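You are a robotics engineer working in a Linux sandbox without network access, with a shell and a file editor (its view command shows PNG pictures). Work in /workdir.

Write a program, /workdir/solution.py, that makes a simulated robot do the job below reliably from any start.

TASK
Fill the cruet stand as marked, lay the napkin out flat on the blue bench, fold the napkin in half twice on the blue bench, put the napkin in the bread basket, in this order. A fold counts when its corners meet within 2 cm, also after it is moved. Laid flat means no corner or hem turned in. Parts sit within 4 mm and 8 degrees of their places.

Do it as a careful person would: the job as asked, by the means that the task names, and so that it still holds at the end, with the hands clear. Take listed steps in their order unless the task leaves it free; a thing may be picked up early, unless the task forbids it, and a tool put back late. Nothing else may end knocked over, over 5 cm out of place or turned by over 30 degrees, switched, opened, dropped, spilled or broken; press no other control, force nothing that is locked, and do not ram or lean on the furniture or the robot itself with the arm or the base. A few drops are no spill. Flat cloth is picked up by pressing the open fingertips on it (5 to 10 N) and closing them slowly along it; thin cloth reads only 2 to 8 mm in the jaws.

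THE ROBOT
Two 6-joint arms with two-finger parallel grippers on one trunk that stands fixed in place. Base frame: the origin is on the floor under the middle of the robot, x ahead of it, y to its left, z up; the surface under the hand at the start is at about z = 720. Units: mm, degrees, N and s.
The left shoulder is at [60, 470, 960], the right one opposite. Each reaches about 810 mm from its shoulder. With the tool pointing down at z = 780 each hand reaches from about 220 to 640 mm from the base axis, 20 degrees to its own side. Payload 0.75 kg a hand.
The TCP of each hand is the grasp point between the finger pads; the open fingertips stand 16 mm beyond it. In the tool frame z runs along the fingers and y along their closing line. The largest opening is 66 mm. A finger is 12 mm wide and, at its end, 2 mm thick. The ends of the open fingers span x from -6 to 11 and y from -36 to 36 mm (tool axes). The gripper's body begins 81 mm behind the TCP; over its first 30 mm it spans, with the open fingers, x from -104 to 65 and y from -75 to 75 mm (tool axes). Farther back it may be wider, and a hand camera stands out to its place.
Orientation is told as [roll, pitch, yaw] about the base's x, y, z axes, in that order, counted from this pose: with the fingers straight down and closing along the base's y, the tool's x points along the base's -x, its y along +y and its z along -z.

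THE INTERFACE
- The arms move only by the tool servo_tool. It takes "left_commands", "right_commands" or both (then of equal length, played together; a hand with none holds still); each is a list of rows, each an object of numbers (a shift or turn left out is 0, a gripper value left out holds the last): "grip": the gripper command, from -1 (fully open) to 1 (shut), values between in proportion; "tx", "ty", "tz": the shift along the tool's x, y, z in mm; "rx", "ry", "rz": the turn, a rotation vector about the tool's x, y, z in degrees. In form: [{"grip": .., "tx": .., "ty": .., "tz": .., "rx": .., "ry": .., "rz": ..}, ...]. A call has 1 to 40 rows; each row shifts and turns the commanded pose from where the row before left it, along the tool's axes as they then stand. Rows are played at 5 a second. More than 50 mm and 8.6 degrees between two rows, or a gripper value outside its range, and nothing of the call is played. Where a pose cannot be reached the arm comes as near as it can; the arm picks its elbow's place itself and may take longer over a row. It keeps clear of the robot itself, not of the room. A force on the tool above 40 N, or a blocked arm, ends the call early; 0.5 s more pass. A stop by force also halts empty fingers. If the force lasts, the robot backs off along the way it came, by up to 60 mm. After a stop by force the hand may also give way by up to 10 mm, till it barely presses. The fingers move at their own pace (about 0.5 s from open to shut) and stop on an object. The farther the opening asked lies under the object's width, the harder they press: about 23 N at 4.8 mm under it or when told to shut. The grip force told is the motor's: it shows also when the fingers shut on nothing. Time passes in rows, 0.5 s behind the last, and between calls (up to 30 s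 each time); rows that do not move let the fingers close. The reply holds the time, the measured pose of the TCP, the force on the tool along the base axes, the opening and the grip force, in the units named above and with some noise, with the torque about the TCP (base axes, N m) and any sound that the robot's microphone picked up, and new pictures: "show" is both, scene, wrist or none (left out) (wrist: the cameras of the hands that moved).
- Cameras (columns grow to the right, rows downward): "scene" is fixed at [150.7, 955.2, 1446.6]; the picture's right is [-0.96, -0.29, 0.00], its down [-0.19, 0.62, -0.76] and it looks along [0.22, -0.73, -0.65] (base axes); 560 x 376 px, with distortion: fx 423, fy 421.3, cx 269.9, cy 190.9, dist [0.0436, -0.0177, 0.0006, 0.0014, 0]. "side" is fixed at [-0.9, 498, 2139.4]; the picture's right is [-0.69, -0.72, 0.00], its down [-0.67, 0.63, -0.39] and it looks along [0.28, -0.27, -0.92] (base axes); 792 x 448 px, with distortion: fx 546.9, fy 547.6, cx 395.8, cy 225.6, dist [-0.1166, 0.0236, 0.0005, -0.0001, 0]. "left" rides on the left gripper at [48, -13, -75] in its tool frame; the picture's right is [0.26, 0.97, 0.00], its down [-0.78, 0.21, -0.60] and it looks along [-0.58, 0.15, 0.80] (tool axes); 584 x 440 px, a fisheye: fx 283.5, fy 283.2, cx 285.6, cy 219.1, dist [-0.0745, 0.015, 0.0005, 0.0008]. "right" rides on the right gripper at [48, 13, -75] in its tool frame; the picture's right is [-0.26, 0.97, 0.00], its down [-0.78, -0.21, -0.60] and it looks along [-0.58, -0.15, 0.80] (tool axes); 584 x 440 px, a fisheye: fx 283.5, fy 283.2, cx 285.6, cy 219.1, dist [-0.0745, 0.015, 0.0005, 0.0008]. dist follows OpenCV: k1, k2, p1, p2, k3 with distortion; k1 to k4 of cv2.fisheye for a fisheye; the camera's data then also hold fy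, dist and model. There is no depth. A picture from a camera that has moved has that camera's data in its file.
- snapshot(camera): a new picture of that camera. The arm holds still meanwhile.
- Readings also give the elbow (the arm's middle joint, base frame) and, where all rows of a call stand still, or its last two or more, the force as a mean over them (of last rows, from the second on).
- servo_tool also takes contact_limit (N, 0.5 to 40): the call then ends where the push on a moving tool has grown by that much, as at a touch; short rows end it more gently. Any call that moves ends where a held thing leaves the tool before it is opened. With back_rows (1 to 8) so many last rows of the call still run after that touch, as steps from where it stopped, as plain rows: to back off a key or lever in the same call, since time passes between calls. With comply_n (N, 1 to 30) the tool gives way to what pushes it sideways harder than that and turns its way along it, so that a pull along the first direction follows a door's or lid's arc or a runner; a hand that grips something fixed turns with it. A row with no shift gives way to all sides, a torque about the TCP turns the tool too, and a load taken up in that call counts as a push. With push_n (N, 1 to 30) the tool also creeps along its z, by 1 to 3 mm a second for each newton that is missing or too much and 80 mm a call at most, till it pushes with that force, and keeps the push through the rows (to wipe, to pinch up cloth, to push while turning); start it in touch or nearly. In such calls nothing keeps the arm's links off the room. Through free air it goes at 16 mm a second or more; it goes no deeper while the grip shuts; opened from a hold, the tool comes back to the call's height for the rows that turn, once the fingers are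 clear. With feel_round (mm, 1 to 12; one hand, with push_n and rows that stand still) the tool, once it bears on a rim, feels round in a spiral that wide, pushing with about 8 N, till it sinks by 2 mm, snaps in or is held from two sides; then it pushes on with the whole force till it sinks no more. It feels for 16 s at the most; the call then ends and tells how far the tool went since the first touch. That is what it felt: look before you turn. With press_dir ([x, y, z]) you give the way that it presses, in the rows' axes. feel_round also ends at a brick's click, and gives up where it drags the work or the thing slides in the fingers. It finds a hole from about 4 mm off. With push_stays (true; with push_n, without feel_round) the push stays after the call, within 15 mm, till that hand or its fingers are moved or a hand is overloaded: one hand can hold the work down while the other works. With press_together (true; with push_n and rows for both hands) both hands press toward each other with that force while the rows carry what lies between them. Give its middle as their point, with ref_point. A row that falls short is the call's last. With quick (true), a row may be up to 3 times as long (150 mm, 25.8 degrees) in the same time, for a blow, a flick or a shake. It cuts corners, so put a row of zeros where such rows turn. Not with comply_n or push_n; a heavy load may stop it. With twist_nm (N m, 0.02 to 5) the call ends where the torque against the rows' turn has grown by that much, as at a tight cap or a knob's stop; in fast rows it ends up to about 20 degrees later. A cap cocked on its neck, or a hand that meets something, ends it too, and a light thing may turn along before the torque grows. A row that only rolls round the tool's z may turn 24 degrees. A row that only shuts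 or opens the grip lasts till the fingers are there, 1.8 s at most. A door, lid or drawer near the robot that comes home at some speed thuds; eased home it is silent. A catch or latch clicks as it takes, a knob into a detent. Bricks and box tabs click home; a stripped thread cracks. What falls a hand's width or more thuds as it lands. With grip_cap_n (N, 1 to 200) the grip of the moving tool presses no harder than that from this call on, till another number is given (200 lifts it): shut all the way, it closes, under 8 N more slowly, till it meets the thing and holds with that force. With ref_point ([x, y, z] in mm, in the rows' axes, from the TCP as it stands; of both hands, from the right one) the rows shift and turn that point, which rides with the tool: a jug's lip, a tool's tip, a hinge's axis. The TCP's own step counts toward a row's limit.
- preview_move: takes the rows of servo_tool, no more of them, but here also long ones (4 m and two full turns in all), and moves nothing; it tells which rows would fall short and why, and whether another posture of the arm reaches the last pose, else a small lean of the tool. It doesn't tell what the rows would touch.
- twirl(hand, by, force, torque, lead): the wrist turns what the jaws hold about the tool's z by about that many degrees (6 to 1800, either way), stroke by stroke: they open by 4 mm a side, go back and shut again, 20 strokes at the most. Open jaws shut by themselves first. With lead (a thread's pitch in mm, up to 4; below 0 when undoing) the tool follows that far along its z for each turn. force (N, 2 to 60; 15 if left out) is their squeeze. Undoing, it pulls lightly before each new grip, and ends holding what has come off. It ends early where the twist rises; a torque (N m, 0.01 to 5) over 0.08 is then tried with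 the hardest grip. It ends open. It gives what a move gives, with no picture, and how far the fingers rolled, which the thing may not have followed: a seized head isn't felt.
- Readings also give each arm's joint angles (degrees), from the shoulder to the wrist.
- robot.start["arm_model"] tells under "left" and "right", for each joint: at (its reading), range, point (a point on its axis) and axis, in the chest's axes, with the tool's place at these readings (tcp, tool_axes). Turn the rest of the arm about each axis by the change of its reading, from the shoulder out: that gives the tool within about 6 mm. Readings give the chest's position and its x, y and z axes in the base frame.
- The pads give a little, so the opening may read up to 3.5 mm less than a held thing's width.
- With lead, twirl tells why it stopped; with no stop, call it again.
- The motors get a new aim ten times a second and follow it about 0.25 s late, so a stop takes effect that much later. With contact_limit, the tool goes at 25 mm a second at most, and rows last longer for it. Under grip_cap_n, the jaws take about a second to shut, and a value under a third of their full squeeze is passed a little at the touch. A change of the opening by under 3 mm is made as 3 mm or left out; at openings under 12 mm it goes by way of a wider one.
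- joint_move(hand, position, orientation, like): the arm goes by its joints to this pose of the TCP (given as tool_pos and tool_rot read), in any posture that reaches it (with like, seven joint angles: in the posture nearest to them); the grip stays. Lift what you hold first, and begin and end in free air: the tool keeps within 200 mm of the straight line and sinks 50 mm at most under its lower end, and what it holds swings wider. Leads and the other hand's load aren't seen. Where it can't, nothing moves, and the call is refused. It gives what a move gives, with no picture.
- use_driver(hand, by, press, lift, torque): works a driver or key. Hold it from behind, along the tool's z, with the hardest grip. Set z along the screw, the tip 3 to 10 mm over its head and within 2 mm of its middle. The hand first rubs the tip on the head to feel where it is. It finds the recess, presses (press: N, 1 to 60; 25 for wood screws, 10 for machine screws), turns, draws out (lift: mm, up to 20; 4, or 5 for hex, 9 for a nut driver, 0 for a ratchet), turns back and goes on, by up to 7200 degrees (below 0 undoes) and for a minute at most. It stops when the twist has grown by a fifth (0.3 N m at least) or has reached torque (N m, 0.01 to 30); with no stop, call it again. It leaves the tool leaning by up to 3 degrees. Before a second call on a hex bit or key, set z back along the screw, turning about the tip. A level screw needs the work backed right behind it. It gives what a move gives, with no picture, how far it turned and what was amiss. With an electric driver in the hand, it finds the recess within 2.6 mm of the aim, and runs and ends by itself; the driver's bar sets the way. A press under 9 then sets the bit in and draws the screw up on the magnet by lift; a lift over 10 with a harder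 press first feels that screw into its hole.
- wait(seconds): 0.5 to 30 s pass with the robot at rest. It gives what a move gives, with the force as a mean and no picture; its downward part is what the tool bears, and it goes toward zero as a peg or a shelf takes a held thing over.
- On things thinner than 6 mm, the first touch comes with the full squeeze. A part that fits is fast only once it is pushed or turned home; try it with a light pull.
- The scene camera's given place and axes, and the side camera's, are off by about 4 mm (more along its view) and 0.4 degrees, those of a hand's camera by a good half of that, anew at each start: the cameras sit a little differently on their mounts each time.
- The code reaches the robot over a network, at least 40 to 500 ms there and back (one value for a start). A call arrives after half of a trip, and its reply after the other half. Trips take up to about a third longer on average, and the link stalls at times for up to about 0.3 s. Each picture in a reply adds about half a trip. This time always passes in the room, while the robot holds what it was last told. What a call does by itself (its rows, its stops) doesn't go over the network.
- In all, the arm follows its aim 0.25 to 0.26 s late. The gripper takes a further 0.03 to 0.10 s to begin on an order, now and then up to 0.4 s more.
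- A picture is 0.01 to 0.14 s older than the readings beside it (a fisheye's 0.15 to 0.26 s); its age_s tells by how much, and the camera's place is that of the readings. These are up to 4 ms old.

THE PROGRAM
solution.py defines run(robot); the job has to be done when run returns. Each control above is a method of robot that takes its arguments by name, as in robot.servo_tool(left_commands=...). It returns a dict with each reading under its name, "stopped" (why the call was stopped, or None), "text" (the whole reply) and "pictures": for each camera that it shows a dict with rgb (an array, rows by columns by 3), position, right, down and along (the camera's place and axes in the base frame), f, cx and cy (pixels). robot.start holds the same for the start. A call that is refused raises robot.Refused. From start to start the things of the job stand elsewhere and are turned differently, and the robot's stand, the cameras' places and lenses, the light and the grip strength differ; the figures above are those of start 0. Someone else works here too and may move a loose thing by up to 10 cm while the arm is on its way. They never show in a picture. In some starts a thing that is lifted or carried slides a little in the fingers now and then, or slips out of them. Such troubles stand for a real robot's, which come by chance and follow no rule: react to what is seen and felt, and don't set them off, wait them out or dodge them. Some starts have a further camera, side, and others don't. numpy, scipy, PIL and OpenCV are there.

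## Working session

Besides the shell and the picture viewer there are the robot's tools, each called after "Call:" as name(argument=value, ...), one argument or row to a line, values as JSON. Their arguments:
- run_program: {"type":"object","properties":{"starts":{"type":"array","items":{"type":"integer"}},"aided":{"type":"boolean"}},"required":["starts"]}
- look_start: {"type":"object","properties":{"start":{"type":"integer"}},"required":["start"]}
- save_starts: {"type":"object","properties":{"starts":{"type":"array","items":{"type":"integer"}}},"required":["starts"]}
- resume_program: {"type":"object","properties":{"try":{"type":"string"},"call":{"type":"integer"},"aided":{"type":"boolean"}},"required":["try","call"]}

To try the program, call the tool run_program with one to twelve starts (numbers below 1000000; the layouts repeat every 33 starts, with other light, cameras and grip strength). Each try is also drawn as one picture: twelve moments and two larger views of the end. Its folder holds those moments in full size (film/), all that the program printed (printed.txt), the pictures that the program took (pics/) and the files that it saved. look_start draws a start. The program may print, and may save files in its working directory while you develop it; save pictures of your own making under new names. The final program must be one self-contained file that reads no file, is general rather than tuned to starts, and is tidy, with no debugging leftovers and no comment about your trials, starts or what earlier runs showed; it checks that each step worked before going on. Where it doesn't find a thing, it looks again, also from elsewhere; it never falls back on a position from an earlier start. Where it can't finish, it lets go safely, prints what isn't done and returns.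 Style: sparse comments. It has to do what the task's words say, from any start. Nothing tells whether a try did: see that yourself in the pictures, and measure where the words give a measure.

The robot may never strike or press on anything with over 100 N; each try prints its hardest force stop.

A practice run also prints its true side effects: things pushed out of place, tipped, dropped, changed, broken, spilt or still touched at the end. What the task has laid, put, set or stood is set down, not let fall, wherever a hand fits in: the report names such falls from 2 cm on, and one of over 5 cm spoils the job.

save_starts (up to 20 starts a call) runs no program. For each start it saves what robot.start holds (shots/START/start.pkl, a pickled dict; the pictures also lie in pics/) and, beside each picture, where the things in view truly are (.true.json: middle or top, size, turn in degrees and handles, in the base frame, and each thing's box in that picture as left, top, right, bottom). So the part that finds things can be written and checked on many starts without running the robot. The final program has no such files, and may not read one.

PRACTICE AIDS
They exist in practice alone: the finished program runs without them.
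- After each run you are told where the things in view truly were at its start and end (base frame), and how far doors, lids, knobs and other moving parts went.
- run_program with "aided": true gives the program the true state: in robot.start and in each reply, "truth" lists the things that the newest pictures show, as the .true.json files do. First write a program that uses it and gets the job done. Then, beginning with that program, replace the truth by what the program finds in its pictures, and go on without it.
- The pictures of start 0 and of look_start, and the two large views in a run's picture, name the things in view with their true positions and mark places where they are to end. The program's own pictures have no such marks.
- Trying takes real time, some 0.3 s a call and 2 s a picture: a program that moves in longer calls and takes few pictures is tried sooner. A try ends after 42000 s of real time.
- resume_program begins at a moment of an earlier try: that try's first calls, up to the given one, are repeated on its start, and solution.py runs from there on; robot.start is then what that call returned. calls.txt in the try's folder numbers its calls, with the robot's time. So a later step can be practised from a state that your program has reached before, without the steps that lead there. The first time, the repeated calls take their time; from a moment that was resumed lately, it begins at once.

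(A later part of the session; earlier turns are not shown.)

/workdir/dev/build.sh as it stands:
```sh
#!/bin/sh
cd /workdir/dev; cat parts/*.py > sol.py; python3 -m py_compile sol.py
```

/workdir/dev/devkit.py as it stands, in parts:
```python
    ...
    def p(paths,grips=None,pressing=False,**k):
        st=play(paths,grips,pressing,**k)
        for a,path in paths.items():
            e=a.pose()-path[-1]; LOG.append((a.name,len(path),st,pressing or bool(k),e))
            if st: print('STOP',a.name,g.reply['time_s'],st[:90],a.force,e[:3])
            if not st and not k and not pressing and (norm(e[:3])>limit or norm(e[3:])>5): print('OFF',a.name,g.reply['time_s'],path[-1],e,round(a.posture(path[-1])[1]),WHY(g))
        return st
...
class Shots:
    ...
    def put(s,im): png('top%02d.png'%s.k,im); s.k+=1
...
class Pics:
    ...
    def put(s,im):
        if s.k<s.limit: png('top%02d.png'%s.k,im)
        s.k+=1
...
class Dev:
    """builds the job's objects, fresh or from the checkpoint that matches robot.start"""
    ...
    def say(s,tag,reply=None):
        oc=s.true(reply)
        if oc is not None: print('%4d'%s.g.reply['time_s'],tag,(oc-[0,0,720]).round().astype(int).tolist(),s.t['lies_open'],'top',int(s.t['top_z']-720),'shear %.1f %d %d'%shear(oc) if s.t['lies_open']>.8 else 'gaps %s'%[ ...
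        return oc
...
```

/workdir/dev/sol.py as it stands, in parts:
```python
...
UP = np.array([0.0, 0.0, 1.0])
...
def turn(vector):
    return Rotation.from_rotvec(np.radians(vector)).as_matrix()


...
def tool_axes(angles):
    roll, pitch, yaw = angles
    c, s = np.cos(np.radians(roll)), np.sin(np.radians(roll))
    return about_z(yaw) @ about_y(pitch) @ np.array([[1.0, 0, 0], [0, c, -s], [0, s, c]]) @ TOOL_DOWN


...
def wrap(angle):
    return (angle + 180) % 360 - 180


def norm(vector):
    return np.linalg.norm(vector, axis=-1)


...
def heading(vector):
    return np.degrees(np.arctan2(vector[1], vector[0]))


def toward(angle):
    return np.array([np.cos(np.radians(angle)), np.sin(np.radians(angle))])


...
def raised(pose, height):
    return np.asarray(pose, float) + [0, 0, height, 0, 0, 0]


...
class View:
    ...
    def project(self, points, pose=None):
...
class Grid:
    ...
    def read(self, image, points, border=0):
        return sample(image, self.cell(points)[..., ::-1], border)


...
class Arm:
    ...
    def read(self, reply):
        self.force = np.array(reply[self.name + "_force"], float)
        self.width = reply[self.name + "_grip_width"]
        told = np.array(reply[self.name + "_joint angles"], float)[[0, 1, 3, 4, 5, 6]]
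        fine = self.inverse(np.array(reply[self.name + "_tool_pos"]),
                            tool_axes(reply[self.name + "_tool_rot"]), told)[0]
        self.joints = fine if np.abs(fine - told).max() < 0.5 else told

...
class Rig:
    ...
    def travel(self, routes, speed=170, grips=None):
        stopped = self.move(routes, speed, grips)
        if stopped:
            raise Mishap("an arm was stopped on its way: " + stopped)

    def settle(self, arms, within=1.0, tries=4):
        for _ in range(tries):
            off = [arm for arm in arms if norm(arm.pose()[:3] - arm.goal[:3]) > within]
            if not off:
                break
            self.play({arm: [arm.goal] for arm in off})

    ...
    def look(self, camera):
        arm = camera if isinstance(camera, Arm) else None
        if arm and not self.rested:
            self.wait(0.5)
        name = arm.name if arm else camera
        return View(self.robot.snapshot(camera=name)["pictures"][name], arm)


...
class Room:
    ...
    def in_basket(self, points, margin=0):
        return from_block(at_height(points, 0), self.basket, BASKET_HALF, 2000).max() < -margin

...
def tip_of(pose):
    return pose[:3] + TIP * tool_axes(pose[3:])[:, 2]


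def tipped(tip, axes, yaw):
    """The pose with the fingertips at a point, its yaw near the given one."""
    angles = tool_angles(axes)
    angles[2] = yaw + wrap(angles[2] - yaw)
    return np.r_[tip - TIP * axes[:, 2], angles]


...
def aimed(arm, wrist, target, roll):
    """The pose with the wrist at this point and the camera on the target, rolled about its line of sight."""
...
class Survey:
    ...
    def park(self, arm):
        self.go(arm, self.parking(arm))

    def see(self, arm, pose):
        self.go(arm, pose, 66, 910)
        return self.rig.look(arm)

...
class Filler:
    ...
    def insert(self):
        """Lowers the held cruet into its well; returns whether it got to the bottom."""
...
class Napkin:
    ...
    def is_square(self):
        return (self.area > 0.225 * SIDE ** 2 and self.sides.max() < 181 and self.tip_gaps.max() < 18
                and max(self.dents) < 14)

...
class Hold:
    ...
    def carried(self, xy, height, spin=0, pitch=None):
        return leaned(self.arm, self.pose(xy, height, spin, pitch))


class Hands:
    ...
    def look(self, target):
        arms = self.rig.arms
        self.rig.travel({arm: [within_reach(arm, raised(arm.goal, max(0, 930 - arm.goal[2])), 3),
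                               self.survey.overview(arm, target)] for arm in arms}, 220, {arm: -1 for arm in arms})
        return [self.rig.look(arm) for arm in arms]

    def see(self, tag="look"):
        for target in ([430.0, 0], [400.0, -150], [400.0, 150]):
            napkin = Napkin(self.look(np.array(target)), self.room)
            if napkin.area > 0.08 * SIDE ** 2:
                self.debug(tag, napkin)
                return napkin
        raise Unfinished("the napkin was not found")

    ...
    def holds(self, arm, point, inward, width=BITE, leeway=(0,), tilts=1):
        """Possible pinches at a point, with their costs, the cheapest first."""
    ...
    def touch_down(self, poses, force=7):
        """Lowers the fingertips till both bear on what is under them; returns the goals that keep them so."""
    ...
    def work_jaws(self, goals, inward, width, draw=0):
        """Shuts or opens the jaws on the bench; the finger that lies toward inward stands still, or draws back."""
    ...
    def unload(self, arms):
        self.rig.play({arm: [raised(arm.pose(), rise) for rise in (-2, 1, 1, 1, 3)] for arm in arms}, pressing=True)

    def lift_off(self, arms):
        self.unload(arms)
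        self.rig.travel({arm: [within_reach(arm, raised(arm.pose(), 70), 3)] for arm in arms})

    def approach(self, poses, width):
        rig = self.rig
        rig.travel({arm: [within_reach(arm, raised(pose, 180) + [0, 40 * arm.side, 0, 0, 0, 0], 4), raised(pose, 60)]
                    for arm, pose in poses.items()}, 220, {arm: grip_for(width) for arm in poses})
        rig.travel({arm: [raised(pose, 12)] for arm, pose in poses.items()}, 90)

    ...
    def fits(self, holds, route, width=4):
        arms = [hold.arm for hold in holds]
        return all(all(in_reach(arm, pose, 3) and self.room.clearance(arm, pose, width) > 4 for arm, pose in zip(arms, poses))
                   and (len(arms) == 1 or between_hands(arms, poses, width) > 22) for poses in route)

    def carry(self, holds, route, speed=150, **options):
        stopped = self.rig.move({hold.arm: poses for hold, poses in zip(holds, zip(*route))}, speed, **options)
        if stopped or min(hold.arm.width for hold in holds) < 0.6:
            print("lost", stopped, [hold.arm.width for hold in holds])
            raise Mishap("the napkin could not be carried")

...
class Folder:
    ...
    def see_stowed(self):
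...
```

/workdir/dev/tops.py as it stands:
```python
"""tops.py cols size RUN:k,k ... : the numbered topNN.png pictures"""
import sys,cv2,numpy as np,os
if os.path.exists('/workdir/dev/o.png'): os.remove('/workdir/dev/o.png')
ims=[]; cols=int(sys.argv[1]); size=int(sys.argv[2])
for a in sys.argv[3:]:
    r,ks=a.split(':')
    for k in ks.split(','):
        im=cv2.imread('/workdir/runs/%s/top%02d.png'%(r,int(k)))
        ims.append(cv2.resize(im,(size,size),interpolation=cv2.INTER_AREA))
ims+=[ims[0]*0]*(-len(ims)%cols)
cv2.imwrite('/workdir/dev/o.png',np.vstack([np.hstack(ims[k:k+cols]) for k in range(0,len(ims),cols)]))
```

```bash
cd /workdir/dev; grep -n "def viewpoint" -A22 parts/*.py; grep -n "def aimed" -A14 parts/*.py; grep -n "def go\b" -A30 parts/50_survey.py; grep -n "def see\b" -A8 parts/50_survey.py; grep -n "def park" -A8 parts/50_survey.py;  grep -n "def see_basket" -A22 parts/50_survey.py; sed -n 1,28p devkit.py; cat ../runs/107_start31/printed.txt | head -20
```

```text
parts/50_survey.py:10:def viewpoint(arm, target, yaw, slant, distance):
parts/50_survey.py-11-    """The pose from which the hand's camera sees the target along a ray that leans toward yaw."""
parts/50_survey.py-12-    place, ray = camera_on_tool(arm)
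parts/50_survey.py-13-    angles = np.array([0.0, 11.5 - slant, yaw])
parts/50_survey.py-14-    return np.r_[np.asarray(target) - tool_axes(angles) @ (place + distance * ray), angles]
parts/50_survey.py-15-
parts/50_survey.py-16-
parts/50_survey.py-17-def aimed(arm, wrist, target, roll):
parts/50_survey.py-18-    """The pose with the wrist at this point and the camera on the target, rolled about its line of sight."""
parts/50_survey.py-19-    place, axes = camera_on_tool(arm)[0] + [0, 0, arm.hand], TOOL_DOWN
parts/50_survey.py-20-    for _ in range(8):
parts/50_survey.py-21-        line = unit(target - wrist - axes @ place)
parts/50_survey.py-22-        yaw = heading((target - wrist)[:2])
parts/50_survey.py-23-        level = about_z(yaw) @ about_y(11.5 - np.degrees(np.arctan2(line[:2] @ toward(yaw), -line[2])))
parts/50_survey.py-24-        axes = turn(roll * line) @ level @ TOOL_DOWN
parts/50_survey.py-25-    return np.r_[wrist + arm.hand * axes[:, 2], tool_angles(axes)]
parts/50_survey.py-26-
parts/50_survey.py-27-
parts/50_survey.py-28-def in_reach(arm, poses, spare=8):
parts/50_survey.py-29-    return all(arm.posture(pose)[1] > spare for pose in np.atleast_2d(poses))
parts/50_survey.py-30-
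parts/50_survey.py-31-
parts/50_survey.py-32-class Survey:
parts/50_survey.py:17:def aimed(arm, wrist, target, roll):
parts/50_survey.py-18-    """The pose with the wrist at this point and the camera on the target, rolled about its line of sight."""
parts/50_survey.py-19-    place, axes = camera_on_tool(arm)[0] + [0, 0, arm.hand], TOOL_DOWN
parts/50_survey.py-20-    for _ in range(8):
parts/50_survey.py-21-        line = unit(target - wrist - axes @ place)
parts/50_survey.py-22-        yaw = heading((target - wrist)[:2])
parts/50_survey.py-23-        level = about_z(yaw) @ about_y(11.5 - np.degrees(np.arctan2(line[:2] @ toward(yaw), -line[2])))
parts/50_survey.py-24-        axes = turn(roll * line) @ level @ TOOL_DOWN
parts/50_survey.py-25-    return np.r_[wrist + arm.hand * axes[:, 2], tool_angles(axes)]
parts/50_survey.py-26-
parts/50_survey.py-27-
parts/50_survey.py-28-def in_reach(arm, poses, spare=8):
parts/50_survey.py-29-    return all(arm.posture(pose)[1] > spare for pose in np.atleast_2d(poses))
parts/50_survey.py-30-
parts/50_survey.py-31-
42:    def go(self, arm, pose, width=None, floor=930):
43-        """To a pose by a way that leads over everything on the bench."""
44-        route = [pose]
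45-        if arm.goal[2] < floor - 5:
46-            route.insert(0, within_reach(arm, raised(arm.goal, floor - arm.goal[2]), 3))
47-        if pose[2] < floor - 5:
48-            route.insert(-1, within_reach(arm, raised(pose, floor - pose[2]), 3))
49-        self.rig.travel({arm: route}, 220, width and {arm: grip_for(width)})
50-
51-    def park(self, arm):
52-        self.go(arm, self.parking(arm))
53-
54-    def see(self, arm, pose):
55-        self.go(arm, pose, 66, 910)
56-        return self.rig.look(arm)
57-
58-    def see_stand(self, view, around=None):
59-        around = self.room.stand if around is None else around
60-        sighting = sight_stand(view, around, self.room.hidden(view, stand=around))
61-        if sighting:
62-            self.calibration.add(sighting)
63-        return sighting
64-
65-    def find_stand(self, around=None):
66-        left, around = self.rig.left, self.room.stand if around is None else around
67-        places = [(320, 330), (320, 130), (320, 530), (500, 330), (500, 130), (500, 530)]
68-        for x, y in ([] if around is None else [np.maximum(around[:2], (300, 0))]) + places:
69-            view = self.see(left, within_reach(left, viewpoint(left, [x, y, STAND_TOP], 0, 11.5 + (x - 320) / 12, 400)))
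70-            if self.see_stand(view, around):
71-                return view
72-        raise Unfinished("the cruet stand was not found")
54:    def see(self, arm, pose):
55-        self.go(arm, pose, 66, 910)
56-        return self.rig.look(arm)
57-
58-    def see_stand(self, view, around=None):
59-        around = self.room.stand if around is None else around
60-        sighting = sight_stand(view, around, self.room.hidden(view, stand=around))
61-        if sighting:
62-            self.calibration.add(sighting)
39:    def parking(self, arm):
40-        return np.array([380, arm.side * 520, 1080, 0, 0, 0.0])
41-
42-    def go(self, arm, pose, width=None, floor=930):
43-        """To a pose by a way that leads over everything on the bench."""
44-        route = [pose]
45-        if arm.goal[2] < floor - 5:
46-            route.insert(0, within_reach(arm, raised(arm.goal, floor - arm.goal[2]), 3))
47-        if pose[2] < floor - 5:
--
51:    def park(self, arm):
52-        self.go(arm, self.parking(arm))
53-
54-    def see(self, arm, pose):
55-        self.go(arm, pose, 66, 910)
56-        return self.rig.look(arm)
57-
58-    def see_stand(self, view, around=None):
59-        around = self.room.stand if around is None else around
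117:    def see_basket(self):
118-        right, room = self.rig.right, self.room
119-        views = []
120-        for target in ([] if room.basket is None else [room.basket[:2]]) + [
121-                np.array([x, room.stand[1] + across]) for x, across in ((380, -580), (420, -440), (360, -720))]:
122-            views.append(self.see(right, self.overview(right, target)))
123-            found = find_basket(views[-2:], target)
124-            if found is not None:
125-                room.basket = found
126-                return views
127-        raise Unfinished("the bread basket was not found")
128-
129-    def begin(self):
130-        """Calibrates both arms and finds the stand, the ledge and the basket; returns the left hand's pictures."""
131-        (left, right), room = self.rig.arms, self.room
132-        self.park(right)
133-        views = [self.find_stand()]
134-        views += self.calibrate(left, self.near_poses(left), 7)
135-        for _ in range(3):
136-            places = len(self.calibration.places)
137-            self.park(left)
138-            self.calibrate(right, self.far_poses(right), 6)
139-            self.park(right)
import pickle, numpy as np, cv2, copy
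import sol
from sol import *
np.set_printoptions(suppress=True,linewidth=200,precision=1)
def T(r): return {t['name']+('_top' if 'top' in t else ''):t for t in r.get('truth',[])}
def save(name,obj): pickle.dump(obj,open(name,'wb'))
def png(name,im): cv2.imwrite(name,np.ascontiguousarray(im[...,::-1]) if im.ndim==3 else im)
def inside(P,stand,Tr):
    t=Tr['cruet stand']; P=np.array(P,float)
    return (P-[*t['centre'][:2],0])@about_z(stand[2]-t['yaw']).T+[*stand[:2],0]
LOG=[]
def WHY(g): return ' / '.join(l for l in g.reply['text'].split('\n') if not l.startswith(('left_','right_','time_s','chest')))[:260]
def watch(g,limit=8):
    play=g.play
    def p(paths,grips=None,pressing=False,**k):
        st=play(paths,grips,pressing,**k)
        for a,path in paths.items():
            e=a.pose()-path[-1]; LOG.append((a.name,len(path),st,pressing or bool(k),e))
            if st: print('STOP',a.name,g.reply['time_s'],st[:90],a.force,e[:3])
            if not st and not k and not pressing and (norm(e[:3])>limit or norm(e[3:])>5): print('OFF',a.name,g.reply['time_s'],path[-1],e,round(a.posture(path[-1])[1]),WHY(g))
        return st
    g.play=p
def strip(g):
    g.robot=None; g.__dict__.pop('play',None); g.__dict__.pop('look',None); g.reply=None
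def keep(g,S,name='state.pkl',**more):
    """state for resume_program"""
    d=dict(g.__dict__); 
    for k in ('robot','play','look','reply'): d.pop(k,None)
 929 pic0 fold2 [[590, -65, 2], [592, -61, 2], [589, -53, 2], [590, -55, 6]] 0.25 top 29 gaps [4, 11, 8, 10, 7, 4]
   seen 0.243 [164. 155. 163. 171.]  [7. 3. 5. 4.] [5. 5.] [19, 17, 17, 14] 
 969 tunnel [[568, -73, 1], [580, -65, 1], [577, -57, 1], [571, -60, 4]] 0.24 top 32 gaps [14, 18, 8, 13, 10, 7]
tunnel 59.0 10.0 [-1.5 -4.5 -2.5 -0.5  1.   2.5  8.5 13.   6.   1.5  1.   1.   0. ]
pin -29.90866678123828 -42
1002 under [[573, -58, 11], [578, -57, 13], [559, -52, 15], [572, -58, 29]] 0.23 top 40 gaps [5, 14, 18, 18, 17, 19]
1006 narrow [[569, -69, 16], [570, -62, 10], [557, -56, 13], [566, -65, 39]] 0.23 top 39 gaps [9, 17, 13, 23, 29, 28]
1012 slid [[590, -54, 25], [588, -40, 16], [565, -55, 14], [580, -59, 46]] 0.24 top 46 gaps [16, 27, 27, 24, 36, 35]
clamp 2.6 [564.2 -30.3 732. ]
1016 clamped [[585, -56, 18], [586, -40, 13], [567, -57, 15], [578, -62, 41]] 0.24 top 42 gaps [16, 19, 26, 25, 36, 28]
layers 2.6 0.9571428571428572
1030 lifted [[552, -17, 111], [553, -5, 98], [567, -60, 14], [530, -22, 122]] 0.22 top 122 gaps [17, 25, 37]
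1050 pic6 fold2 [[588, -69, 5], [587, -55, 2], [587, -61, 2], [578, -74, 22]] 0.25 top 28 gaps [14, 8, 6, 20, 29, 25]
   seen 0.247 [172. 155. 162. 169.]  [6. 6. 0. 3.] [4. 4.] [15, 25, 13, 16] 
1082 tunnel [[565, -77, 1], [571, -63, 1], [583, -58, 5], [563, -80, 17]] 0.24 top 31 gaps [15, 26, 13, 16, 24, 32]
tunnel 20.0 9.0 [ nan  5.5  3.  -4.5 -2.5  0.5  8.5 13.   4.   0.5 -0.5  0.   1. ]
1110 tunnel [[566, -75, 1], [572, -64, 1], [584, -56, 4], [564, -79, 17]] 0.24 top 30 gaps [12, 27, 15, 16, 23, 33]
tunnel 58.0 9.5 [ nan  6.5  2.5 -3.  -1.5  2.  17.5 14.   5.   0.5  0.   1.   1.5]
pin -29.824733002151213 -42
1141 under [[569, -56, 6], [577, -45, 6], [593, -52, 9], [567, -57, 20]] 0.24 top 41 gaps [13, 24, 17, 14, 21, 29]
```

```bash
cd /workdir/dev; cat > x_w.py <<'E'
from devkit import *
def watcher(D):
    g=D.g; L=g.left
    def shot(tag,p=None,r=170):
        D.say(tag); p=tip_of(g.right.pose()) if p is None else p; p=p.copy(); p[2]=(p[2]+720)/2
        v=g.look(L); k=min(int(r*v.focal[0]/norm(p-v.position)),219); m=np.clip(v.project(p),k,np.array(v.rgb.shape[1::-1])-k).astype(int)
        D.put(cv2.resize((255*(v.rgb[m[1]-k:m[1]+k,m[0]-k:m[0]+k]/255.)**.7).astype(np.uint8),(520,520),interpolation=cv2.INTER_CUBIC),tag)
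    return shot
def go(robot,W=50,out=8,force=16,high=105):
    D=Dev(robot); g,S,H,K,J=D.g,D.S,D.H,D.K,D.J; arm=g.right; room=D.room
    N=H.see('fold2'); print(room.basket,N.upright)
    _,a,b,_=N.upright; inward=heading(a-b)-90; mid=(a+b)/2
    opts=H.holds(arm,mid+(W/2-out)*toward(inward),inward,W,tilts=1)
    print([(round(c),round(h.yaw),h.pitch) for c,h in opts])
    hold=min((h for _,h in opts),key=lambda h:h.yaw)
    S.go(g.left,aimed(g.left,np.array([480,420,930.]),np.array([450,-60,760.]),0),66)
    shot=watcher(D); way=toward(inward)
    pose=hold.pose(hold.point,2)
    pose=tipped(tip_of(pose),turn(-4*np.cross(UP,np.r_[way,0]))@tool_axes(pose[3:]),hold.yaw)
    H.approach({arm:raised(pose,10)},W)
    g.settle([arm],1.5,3); goals=H.touch_down({arm:pose},force); shot('down',r=110)
    print(tip_of(arm.pose()),arm.pose()[3:],pose[3:])
    H.work_jaws(goals,{arm:way},0); H.unload([arm]); print('width',arm.width); shot('shut',r=110)
    s=hold.shut; bk=room.basket
    end=bk[:2]+(82-(W-out))*toward(bk[2]-90); spin=wrap(bk[2]+90-inward)
    P=lambda xy,h,f:[hold.carried(np.array(xy,float),h,f*spin)]
    rim=bk[:2]+125*toward(bk[2]+90)
    route=[P(s+10*way,45,0),P(s+[-5,-10],80,.2),P(s+[-35,-40],high,.5),P([bk[0]+20,s[1]-100],high,.8),P([bk[0],s[1]-170],high,1),P(rim+[0,30],high+10,1),P(rim-[0,50],high+10,1),P(rim-[0,100],75,1),P(end+[0,25],35,1),P(end,10,1)]
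    print('fits',[H.fits([hold],[r]) for r in route])
    for r0,r1,tag in ((0,1,'up'),(1,3,'turning'),(3,5,'turned'),(5,7,'rim'),(7,9,'in'),(9,10,'laid')):
        H.carry([hold],route[r0:r1],70); print('width',arm.width); shot(tag)
        if tag=='turned': g.travel({g.left:[aimed(g.left,np.array([560,200,930.]),np.array([400,-260,760.]),0)]})
    goals=H.touch_down({arm:hold.pose(end,6,spin)},4)
    H.work_jaws(goals,{arm:toward(inward+spin)},W); H.lift_off([arm]); shot('off')
    S.park(g.left); N=K.see_stowed(); print(N.is_square(),room.in_basket(N.outline))
E
cat > ../solution.py <<'E'
import sys; sys.path.insert(0,'/workdir/dev')
from x_w import *
def run(robot): go(robot)
E
./build.sh
```

```text
(no output)
```

Call:
resume_program(
  try="102_start31",
  call=529,
  aided=true,
)

```text
start 31: the program ran to its end; ended at 1016 s after 61 calls; force stops 1, the hardest at 44 N; side effects: cs basket was pushed out of place; picture: runs/108_start31/film.png
truly, at the start (base frame, mm): cruet stand middle [310.0, 374.0, 798.0], turned -89.0 degrees; oil flask middle [409.0, 557.0, 783.0], turned 15.0 degrees; vinegar flask middle [569.0, 307.0, 783.0], turned 162.0 degrees; salt shaker middle [537.0, 422.0, 752.0], turned -39.0 degrees; pepper shaker middle [459.0, 442.0, 752.0], turned 22.0 degrees; toothpick pot middle [347.0, 222.0, 753.0], turned 168.0 degrees; napkin middle [341.0, 54.0, 742.0], its own corners [[297.0, 46.0, 728.0], [354.0, -44.0, 722.0], [322.0, 43.0, 776.0], [311.0, 186.0, 721.0]], 19% lying open; blue bench top [440.0, 60.0, 720.0], turned -90.0 degrees; bread basket top [355.0, -260.0, 726.0], turned -90.0 degrees; bread basket middle [355.0, -260.0, 735.0], turned -90.0 degrees
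truly, at the end (base frame, mm): cruet stand middle [309.0, 375.0, 798.0], turned -89.0 degrees; oil flask middle [334.0, 419.0, 791.0], turned -30.0 degrees; vinegar flask middle [337.0, 332.0, 791.0], turned -126.0 degrees; salt shaker middle [270.0, 430.0, 760.0], turned -83.0 degrees; pepper shaker middle [273.0, 319.0, 760.0], turned 42.0 degrees; toothpick pot middle [271.0, 375.0, 761.0], turned -117.0 degrees; napkin middle [497.0, 10.0, 725.0], its own corners [[582.0, -63.0, 722.0], [584.0, -59.0, 722.0], [582.0, -51.0, 722.0], [580.0, -55.0, 726.0]], 24% lying open; blue bench top [440.0, 60.0, 720.0], turned -90.0 degrees; bread basket top [387.0, -369.0, 726.0], turned -89.0 degrees; bread basket middle [387.0, -369.0, 735.0], turned -89.0 degrees
 929 pic0 fold2 [[590, -65, 2], [592, -61, 2], [589, -53, 2], [590, -55, 6]] 0.25 top 29 gaps [4, 11, 8, 10, 7, 4]
   seen 0.243 [165. 155. 163. 171.]  [7. 4. 5. 4.] [5. 5.] [19, 18, 17, 14] 
[ 385.2 -373.5    0. ] [[578.4  86.8]
 [415.3  87.8]
 [424.5 -83.2]
 [588.3 -67.5]]
[(13, 93, -12), (22, -87, 12)]
 950 down [[590, -65, 2], [592, -61, 2], [589, -53, 2], [590, -55, 5]] 0.25 top 29 gaps [4, 11, 8, 10, 6, 3]
[434.   -2.5 720.8] [  4.3  10.3 -85.3] [  4.1  12.  -86.1]
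STOP right 954.2 stopped in row 2 (right hand): the force on the tool passed its limit at 44 N (the reading [-2.  -3.   0.8] [-22.8   3.3  18.9]
width 41.2
 956 shut [[590, -65, 2], [592, -61, 2], [589, -53, 2], [588, -56, 6]] 0.25 top 29 gaps [4, 11, 8, 9, 7, 5]
fits [True, True, True, True, True, True, True, True, True, True]
width 41.2
 961 up [[590, -65, 2], [592, -61, 2], [589, -53, 2], [588, -57, 6]] 0.24 top 28 gaps [4, 11, 8, 9, 6, 5]
width 41.2
 966 turning [[590, -65, 2], [592, -61, 2], [589, -53, 2], [588, -57, 6]] 0.24 top 28 gaps [4, 11, 8, 9, 6, 5]
width 41.2
 972 turned [[590, -65, 2], [592, -61, 2], [589, -53, 2], [588, -57, 6]] 0.24 top 28 gaps [4, 11, 8, 9, 6, 5]
width 41.2
 980 rim [[590, -65, 2], [592, -61, 2], [589, -53, 2], [588, -57, 6]] 0.24 top 28 gaps [4, 11, 8, 9, 6, 5]
width 41.2
 986 in [[590, -65, 2], [592, -61, 2], [589, -53, 2], [588, -57, 6]] 0.24 top 28 gaps [4, 11, 8, 9, 6, 5]
width 41.2
 990 laid [[590, -65, 2], [592, -61, 2], [589, -53, 2], [588, -57, 6]] 0.24 top 28 gaps [4, 11, 8, 9, 6, 5]
1001 off [[590, -65, 2], [592, -61, 2], [589, -53, 2], [588, -57, 6]] 0.24 top 28 gaps [4, 11, 8, 9, 6, 5]
1012 pic10 stowed [[590, -65, 2], [592, -61, 2], [589, -53, 2], [588, -57, 6]] 0.24 top 28 gaps [4, 11, 8, 9, 6, 5]
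   seen 0.122 [ 76. 191. 143. 109.]  [ 7.  3. 20.  1.] [7. 1.] [21, 17, 14, 17] 
False False
```

```bash
cd /workdir/dev; python3 tops.py 3 520 108_start31:0,1,2
```

```text
(no output)
```

View /workdir/dev/o.png

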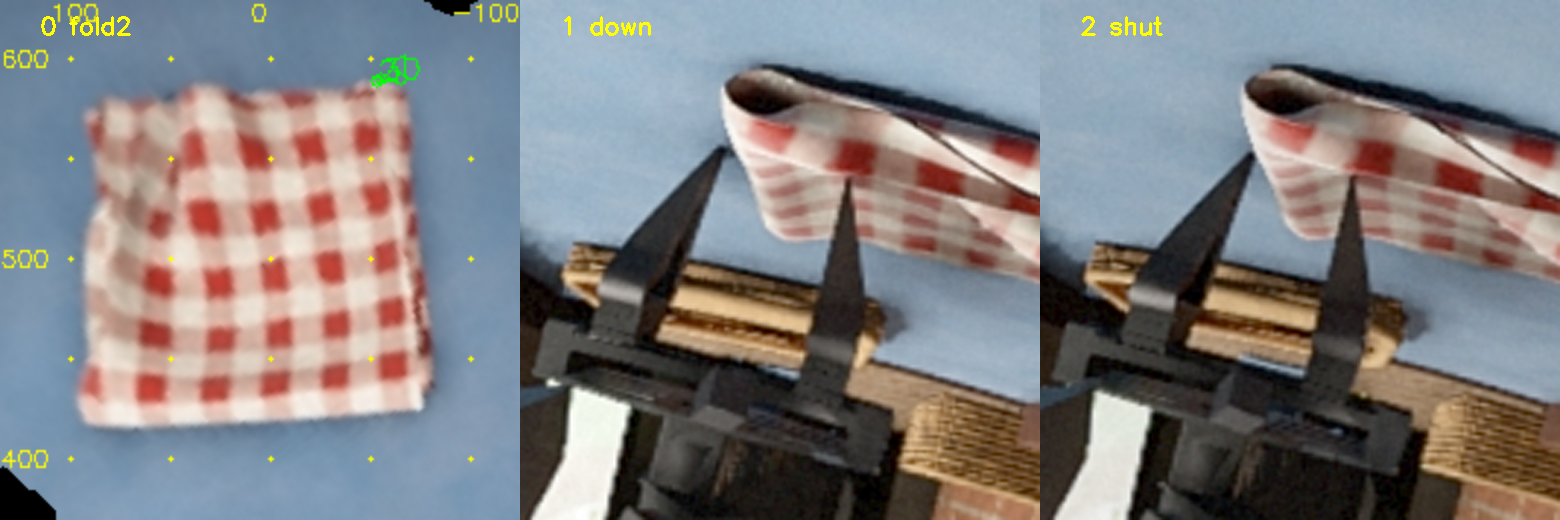

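```bash
cd /workdir/dev; sed -i 's/force=16,high=105/force=6,high=105/; s/turn(-4\*np.cross/turn(-2*np.cross/' x_w.py; sed -i 's|D.put(cv2.resize((255\*(v.rgb\[m\[1\]-k:m\[1\]+k,m\[0\]-k:m\[0\]+k\]/255.)|D.put(cv2.resize((255*(v.rgb[m[1]-k:m[1]+k,m[0]-k:m[0]+k][::-1,::-1]/255.)|' x_w.py; sed -i "s/shot('shut',r=110)/shot('shut',r=110)\n    if arm.width>20: return/" x_w.py; grep -n "::-1,::-1" x_w.py | wc -l
```

```text
1
```

Call:
resume_program(
  try="102_start31",
  call=529,
  aided=true,
)

```text
start 31: the program ran to its end; ended at 1021 s after 62 calls; force stops 0; side effects: cs basket was pushed out of place; picture: runs/109_start31/film.png
truly, at the start (base frame, mm): cruet stand middle [310.0, 374.0, 798.0], turned -89.0 degrees; oil flask middle [409.0, 557.0, 783.0], turned 15.0 degrees; vinegar flask middle [569.0, 307.0, 783.0], turned 162.0 degrees; salt shaker middle [537.0, 422.0, 752.0], turned -39.0 degrees; pepper shaker middle [459.0, 442.0, 752.0], turned 22.0 degrees; toothpick pot middle [347.0, 222.0, 753.0], turned 168.0 degrees; napkin middle [341.0, 54.0, 742.0], its own corners [[297.0, 46.0, 728.0], [354.0, -44.0, 722.0], [322.0, 43.0, 776.0], [311.0, 186.0, 721.0]], 19% lying open; blue bench top [440.0, 60.0, 720.0], turned -90.0 degrees; bread basket top [355.0, -260.0, 726.0], turned -90.0 degrees; bread basket middle [355.0, -260.0, 735.0], turned -90.0 degrees
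truly, at the end (base frame, mm): cruet stand middle [309.0, 375.0, 798.0], turned -89.0 degrees; oil flask middle [334.0, 419.0, 791.0], turned -30.0 degrees; vinegar flask middle [337.0, 332.0, 791.0], turned -126.0 degrees; salt shaker middle [270.0, 430.0, 760.0], turned -83.0 degrees; pepper shaker middle [273.0, 319.0, 760.0], turned 42.0 degrees; toothpick pot middle [271.0, 375.0, 761.0], turned -117.0 degrees; napkin middle [376.0, -350.0, 731.0], its own corners [[454.0, -269.0, 727.0], [451.0, -270.0, 727.0], [441.0, -259.0, 736.0], [440.0, -277.0, 733.0]], 25% lying open; blue bench top [440.0, 60.0, 720.0], turned -90.0 degrees; bread basket top [387.0, -369.0, 726.0], turned -89.0 degrees; bread basket middle [387.0, -369.0, 735.0], turned -89.0 degrees
 929 pic0 fold2 [[590, -65, 2], [592, -61, 2], [589, -53, 2], [590, -55, 6]] 0.25 top 29 gaps [4, 11, 8, 10, 7, 4]
   seen 0.243 [165. 154. 163. 171.]  [7. 4. 4. 4.] [5. 5.] [19, 18, 17, 14] 
[ 385.2 -373.5    0. ] [[578.5  86.7]
 [415.3  87.9]
 [424.5 -83.2]
 [588.2 -67.4]]
[(13, 93, -12), (22, -87, 12)]
 951 down [[590, -65, 2], [592, -61, 2], [589, -53, 2], [590, -54, 5]] 0.25 top 29 gaps [4, 11, 8, 11, 7, 3]
[437.9   4.4 720.2] [  2.2  11.9 -86.4] [  2.   12.  -86.5]
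width 2.6
 959 shut [[594, -70, 1], [596, -67, 1], [594, -59, 2], [590, -56, 7]] 0.22 top 33 gaps [3, 11, 8, 15, 13, 6]
fits [True, True, True, True, True, True, True, True, True, True]
width 2.6
 964 up [[593, -70, 1], [595, -67, 1], [594, -59, 2], [588, -56, 7]] 0.2 top 77 gaps [3, 11, 8, 15, 13, 7]
width 2.6
 969 turning [[530, -51, 1], [529, -48, 1], [525, -40, 1], [519, -41, 5]] 0.13 top 131 gaps [3, 12, 8, 15, 12, 7]
width 2.6
 975 turned [[474, -107, 1], [471, -107, 1], [463, -103, 1], [459, -108, 5]] 0.13 top 134 gaps [2, 11, 8, 15, 12, 7]
width 2.6
 983 rim [[464, -218, 3], [461, -218, 2], [453, -212, 1], [449, -218, 11]] 0.15 top 141 gaps [3, 12, 10, 16, 14, 12]
width 2.6
 989 in [[464, -259, 11], [461, -260, 10], [452, -258, 21], [449, -265, 15]] 0.21 top 62 gaps [3, 15, 14, 16, 13, 9]
width 2.6
 994 laid [[462, -275, 7], [460, -275, 7], [450, -265, 17], [448, -282, 13]] 0.23 top 39 gaps [1, 18, 17, 16, 15, 17]
1006 off [[462, -271, 7], [459, -272, 7], [449, -261, 16], [448, -279, 13]] 0.25 top 35 gaps [3, 18, 17, 17, 14, 18]
1018 pic10 stowed [[462, -271, 7], [459, -272, 7], [449, -261, 16], [448, -279, 13]] 0.25 top 35 gaps [3, 18, 17, 17, 14, 18]
   seen 0.247 [166. 176. 153. 163.]  [1. 3. 4. 1.] [9. 5.] [12, 13, 7, 9] 
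True True
```

```bash
cd /workdir/dev; python3 tops.py 4 400 109_start31:2,3,4,5,6,7,9,10
```

```text
(no output)
```

View /workdir/dev/o.png

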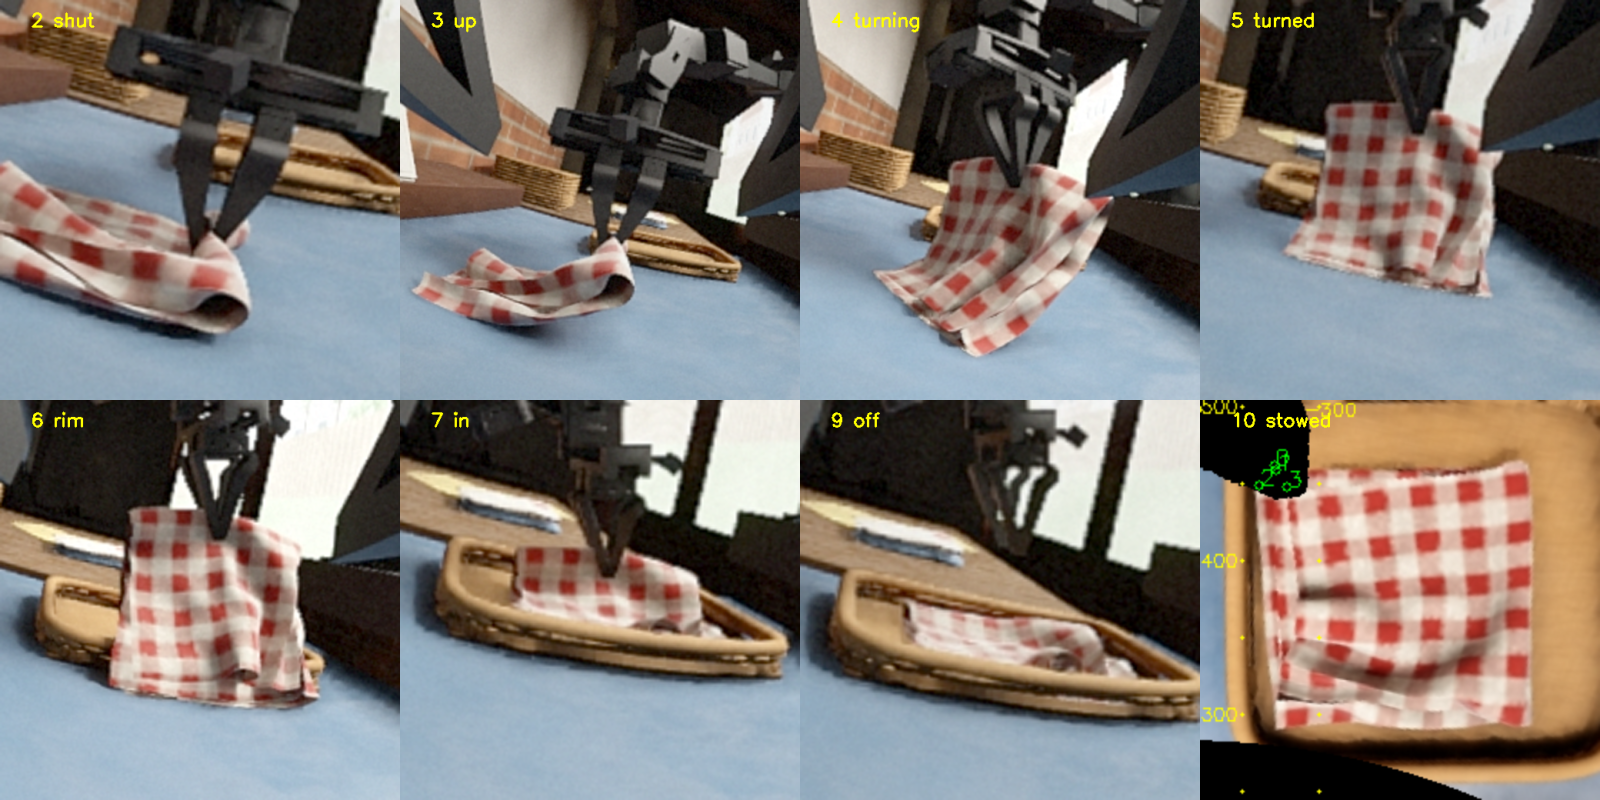

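```bash
cd /workdir/dev; for s in 24 25 28 29 31 32; do echo == $s; grep -E "pic[0-9]+ (look|fold1|fold2)" ../runs/102_start$s/out.txt | grep -B1 -E "fold1|fold2" | cut -c1-150; done
python3 - <<'E'
import re
s=open('/workdir/dev/x_w.py').read()
s=s.replace("force=6,","force=11,").replace("turn(-2*np.cross","turn(1.5*np.cross")
s=s.replace("print('width',arm.width); shot('shut'","print('width',arm.width,tip_of(arm.pose()),hold.shut); shot('shut'")
s=s.replace("end=bk[:2]+(82-(W-out))","end=bk[:2]+(102-(W-out))")
s=s.replace("print('width',arm.width); shot(tag)","print('width',arm.width,tip_of(arm.pose())); shot(tag) if tag in('up','laid') else D.say(tag)")
s=s.replace("((0,1,'up'),(1,3,'turning'),(3,5,'turned'),(5,7,'rim'),(7,9,'in'),(9,10,'laid'))","((0,1,'up'),(1,5,'turned'),(5,10,'laid'))")
open('/workdir/dev/x_w.py','w').write(s)
E
```

```text
== 24
 978 pic18 look [[253, -157, 1], [240, 167, 1], [566, 182, 2], [584, -140, 1]] 0.96 top 11 shear -0.0 323 329
1026 pic19 fold1 [[265, -99, 4], [591, -57, 8], [586, -63, 5], [260, -89, 1]] 0.5 top 18 gaps [8, 11]
1086 pic26 fold1 [[272, -90, 7], [583, -60, 9], [577, -66, 3], [252, -85, 9]] 0.5 top 15 gaps [10, 20]
== 25
 506 pic4 look [[287, -158, 1], [619, -166, 2], [622, 164, 1], [294, 172, 1]] 0.97 top 8 shear 0.5 330 330
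 546 pic5 fold1 [[309, -161, 1], [595, -170, 1], [607, 163, 1], [319, 172, 1]] 0.86 top 23 shear -0.1 287 333
 564 pic6 look [[308, -159, 1], [636, -167, 2], [643, 163, 1], [318, 172, 1]] 0.97 top 8 shear 0.0 327 331
 617 pic7 fold1 [[264, -89, 1], [264, -91, 2], [592, -47, 7], [594, -39, 6]] 0.48 top 22 gaps [2, 8]
 687 pic14 fold2 [[585, -36, 7], [596, -35, 5], [589, -51, 7], [591, -44, 6]] 0.25 top 25 gaps [11, 15, 17, 10, 10, 7]
 765 pic21 fold2 [[653, 5, 5], [658, 12, 3], [658, -6, 1], [659, 28, 8]] 0.26 top 24 gaps [8, 12, 18, 23, 16, 34]
--
1337 pic37 look [[568, -193, 1], [579, 129, 5], [251, 149, 1], [243, -174, 11]] 0.97 top 11 shear -1.7 323 327
1392 pic38 fold1 [[257, -85, 1], [583, -57, 10], [600, -33, 1], [283, -68, 0]] 0.5 top 16 gaps [30, 31]
1464 pic45 fold2 [[596, -55, 2], [588, -59, 1], [599, -33, 1], [565, -56, 25]] 0.26 top 27 gaps [8, 22, 28, 38, 33, 47]
1546 pic52 fold2 [[651, -10, 1], [640, -30, 1], [625, -8, 1], [591, -53, 18]] 0.27 top 28 gaps [22, 26, 26, 75, 56, 58]
== 28
== 29
 946 pic12 look [[659, 146, 1], [339, 181, 1], [312, -141, 1], [611, -172, 11]] 0.94 top 13 shear -0.5 312 322
 997 pic13 fold1 [[569, -64, 2], [577, -66, 2], [244, -75, 4], [247, -57, 14]] 0.48 top 15 gaps [8, 20]
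1078 pic20 fold2 [[562, -69, 3], [570, -70, 1], [585, -58, 20], [555, -38, 3]] 0.25 top 25 gaps [8, 31, 27, 31, 35, 39]
1175 pic27 fold2 [[569, -66, 2], [570, -70, 1], [585, -81, 1], [592, -39, 1]] 0.25 top 25 gaps [4, 21, 18, 36, 38, 42]
--
1769 pic45 look [[557, 146, 4], [236, 163, 2], [225, -165, 5], [545, -175, 12]] 0.94 top 12 shear 0.4 321 325
1822 pic46 fold1 [[574, -61, 6], [581, -65, 1], [250, -82, 1], [251, -76, 20]] 0.48 top 20 gaps [9, 19]
1909 pic53 fold2 [[572, -66, 5], [579, -68, 1], [585, -51, 23], [592, -49, 1]] 0.25 top 23 gaps [8, 26, 28, 26, 23, 23]
== 31
 766 pic6 look [[646, -164, 1], [639, 165, 1], [313, 145, 1], [313, -166, 1]] 0.96 top 11 shear 1.5 320 330
 824 pic7 fold1 [[264, -94, 1], [590, -60, 4], [588, -53, 5], [262, -90, 1]] 0.47 top 24 gaps [7, 4]
 921 pic14 fold2 [[590, -65, 2], [592, -61, 2], [589, -53, 2], [590, -55, 6]] 0.25 top 29 gaps [4, 11, 8, 10, 7, 4]
1031 pic21 fold2 [[626, -48, 1], [583, -34, 2], [623, -30, 8], [614, -53, 8]] 0.25 top 28 gaps [45, 19, 40, 14, 36, 24]
1167 pic28 fold2 [[671, -5, 2], [636, -7, 4], [660, 0, 9], [658, -23, 7]] 0.24 top 32 gaps [35, 13, 25, 22, 27, 23]
--
2029 pic45 look [[584, -184, 1], [253, -172, 2], [256, 153, 6], [580, 135, 22]] 0.96 top 22 shear -2.5 328 322
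2091 pic46 fold1 [[257, -89, 7], [270, -75, 8], [591, -54, 2], [578, -59, 20]] 0.48 top 22 gaps [19, 23]
== 32
 722 pic4 look [[340, -166, 7], [668, -166, 1], [672, 155, 1], [367, 158, 1]] 0.95 top 14 shear -2.5 317 323
 773 pic5 fold1 [[251, -84, 1], [256, -90, 2], [578, -66, 1], [576, -37, 7]] 0.5 top 18 gaps [7, 29]
 840 pic12 fold1 [[250, -89, 4], [253, -89, 4], [571, -71, 1], [570, -42, 6]] 0.49 top 18 gaps [3, 29]
 909 pic19 fold1 [[247, -80, 1], [245, -82, 2], [565, -75, 1], [565, -46, 6]] 0.5 top 18 gaps [3, 29]
 973 pic26 fold1 [[245, -77, 1], [237, -62, 2], [555, -81, 1], [557, -53, 7]] 0.48 top 24 gaps [17, 28]
```

Call:
resume_program(
  try="102_start31",
  call=529,
  aided=true,
)

```text
start 31: the program ran to its end; ended at 1013 s after 52 calls; force stops 0; side effects: cs basket was pushed out of place; picture: runs/110_start31/film.png
truly, at the start (base frame, mm): cruet stand middle [310.0, 374.0, 798.0], turned -89.0 degrees; oil flask middle [409.0, 557.0, 783.0], turned 15.0 degrees; vinegar flask middle [569.0, 307.0, 783.0], turned 162.0 degrees; salt shaker middle [537.0, 422.0, 752.0], turned -39.0 degrees; pepper shaker middle [459.0, 442.0, 752.0], turned 22.0 degrees; toothpick pot middle [347.0, 222.0, 753.0], turned 168.0 degrees; napkin middle [341.0, 54.0, 742.0], its own corners [[297.0, 46.0, 728.0], [354.0, -44.0, 722.0], [322.0, 43.0, 776.0], [311.0, 186.0, 721.0]], 19% lying open; blue bench top [440.0, 60.0, 720.0], turned -90.0 degrees; bread basket top [355.0, -260.0, 726.0], turned -90.0 degrees; bread basket middle [355.0, -260.0, 735.0], turned -90.0 degrees
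truly, at the end (base frame, mm): cruet stand middle [309.0, 375.0, 798.0], turned -89.0 degrees; oil flask middle [334.0, 419.0, 791.0], turned -30.0 degrees; vinegar flask middle [337.0, 332.0, 791.0], turned -126.0 degrees; salt shaker middle [270.0, 430.0, 760.0], turned -83.0 degrees; pepper shaker middle [273.0, 319.0, 760.0], turned 42.0 degrees; toothpick pot middle [271.0, 375.0, 761.0], turned -117.0 degrees; napkin middle [379.0, -377.0, 731.0], its own corners [[456.0, -294.0, 727.0], [453.0, -294.0, 727.0], [442.0, -285.0, 733.0], [448.0, -304.0, 731.0]], 25% lying open; blue bench top [440.0, 60.0, 720.0], turned -90.0 degrees; bread basket top [388.0, -379.0, 726.0], turned -89.0 degrees; bread basket middle [388.0, -379.0, 735.0], turned -89.0 degrees
 929 pic0 fold2 [[590, -65, 2], [592, -61, 2], [589, -53, 2], [590, -55, 6]] 0.25 top 29 gaps [4, 11, 8, 10, 7, 4]
   seen 0.243 [164. 155. 163. 171.]  [7. 3. 4. 4.] [6. 4.] [18, 18, 17, 14] 
[ 385.2 -373.5    0. ] [[578.5  86.7]
 [415.3  87.9]
 [424.7 -83.1]
 [587.9 -67.6]]
[(13, 93, -12), (22, -87, 12)]
 950 down [[589, -65, 2], [592, -61, 2], [589, -53, 2], [590, -54, 5]] 0.24 top 29 gaps [5, 12, 8, 11, 7, 3]
[437.2   4.1 721.8] [ -1.6  11.7 -87.1] [ -1.5  12.  -87.2]
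width 2.9 [453.8   0.7 721.3] [461.9   4.7]
 965 shut [[594, -66, 1], [597, -63, 1], [593, -55, 2], [592, -57, 6]] 0.22 top 30 gaps [4, 11, 8, 10, 9, 4]
fits [True, True, True, True, True, True, True, True, True, True]
OFF right 970.1 [471.6   1.3 783.5   2.2  14.1 -86.3] [ -2.1 -23.6 -37.3  -2.8  -4.   -1. ] 7 right joints allow a turn about the tool's z of: [40.0, -300.0]
width 2.6 [469.2 -19.6 730.4]
 970 up [[616, -66, 1], [618, -63, 1], [613, -56, 2], [612, -58, 6]] 0.22 top 37 gaps [3, 10, 8, 10, 9, 4]
width 2.6 [ 385.6 -168.4  824. ]
 977 turned [[472, -103, 1], [469, -101, 1], [461, -102, 1], [462, -104, 4]] 0.14 top 130 gaps [3, 11, 8, 10, 8, 3]
width 2.6 [ 384.4 -433.7  732.8]
 986 laid [[463, -290, 7], [460, -290, 7], [449, -281, 15], [454, -300, 12]] 0.23 top 39 gaps [2, 18, 16, 14, 12, 19]
 998 off [[464, -296, 7], [461, -296, 7], [450, -287, 13], [456, -306, 11]] 0.25 top 35 gaps [3, 17, 15, 13, 11, 20]
1010 pic6 stowed [[464, -296, 7], [461, -296, 7], [450, -287, 13], [456, -306, 11]] 0.25 top 35 gaps [3, 17, 15, 13, 11, 20]
   seen 0.254 [165. 173. 162. 167.]  [ 3.  1. 12.  1.] [9. 3.] [12, 16, 27, 12] 
True True
```

```bash
cd /workdir/dev; python3 - <<'E'
s=open('/workdir/dev/x_w.py').read()
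a=s.index("    s=hold.shut"); b=s.index("    goals=H.touch_down({arm:hold.pose(end")
s=s[:a]+'''    s=tip_of(arm.pose())[:2]; bk=room.basket; ahead=toward(bk[2]-90)
    end=bk[:2]+60*ahead; spin=wrap(bk[2]+90-inward); first=bk[:2]-88*ahead
    P=lambda xy,h,f:[hold.carried(np.array(xy,float),h,f*spin)]
    route=[P(s+10*way,55,0),P(s+35*way,110,0),P(s+70*way,160,0),P(s+70*way,200,0),P((s+first)/2,200,.6),P(first,200,1),P(first,152,1)]
    route+=[P(first+(end-first)*np.sin(t)**1.2,10+138*np.cos(t)**1.2,1) for t in np.radians([10,20,35,50,65,80,89.9])]
    print('fits',[H.fits([hold],[r]) for r in route])
    for r0,r1,tag in ((0,4,'up'),(4,7,'over'),(7,9,'touch'),(9,11,'half'),(11,14,'laid')):
        H.carry([hold],route[r0:r1],80)
        if tag=='over': g.travel({g.left:[aimed(g.left,np.array([600,150,950.]),np.array([400,-300,760.]),0)]})
        print('width',arm.width,tip_of(arm.pose())); shot(tag,r=140)
'''+s[b:]
s=s.replace("tilts=1)","tilts=3)").replace("key=lambda h:h.yaw)","key=lambda h:h.yaw-abs(h.pitch))").replace("shot('down',r=110)","D.say('down')")
open('/workdir/dev/x_w.py','w').write(s)
E
python3 tops.py 3 520 110_start31:2,5,6
```

```text
(no output)
```

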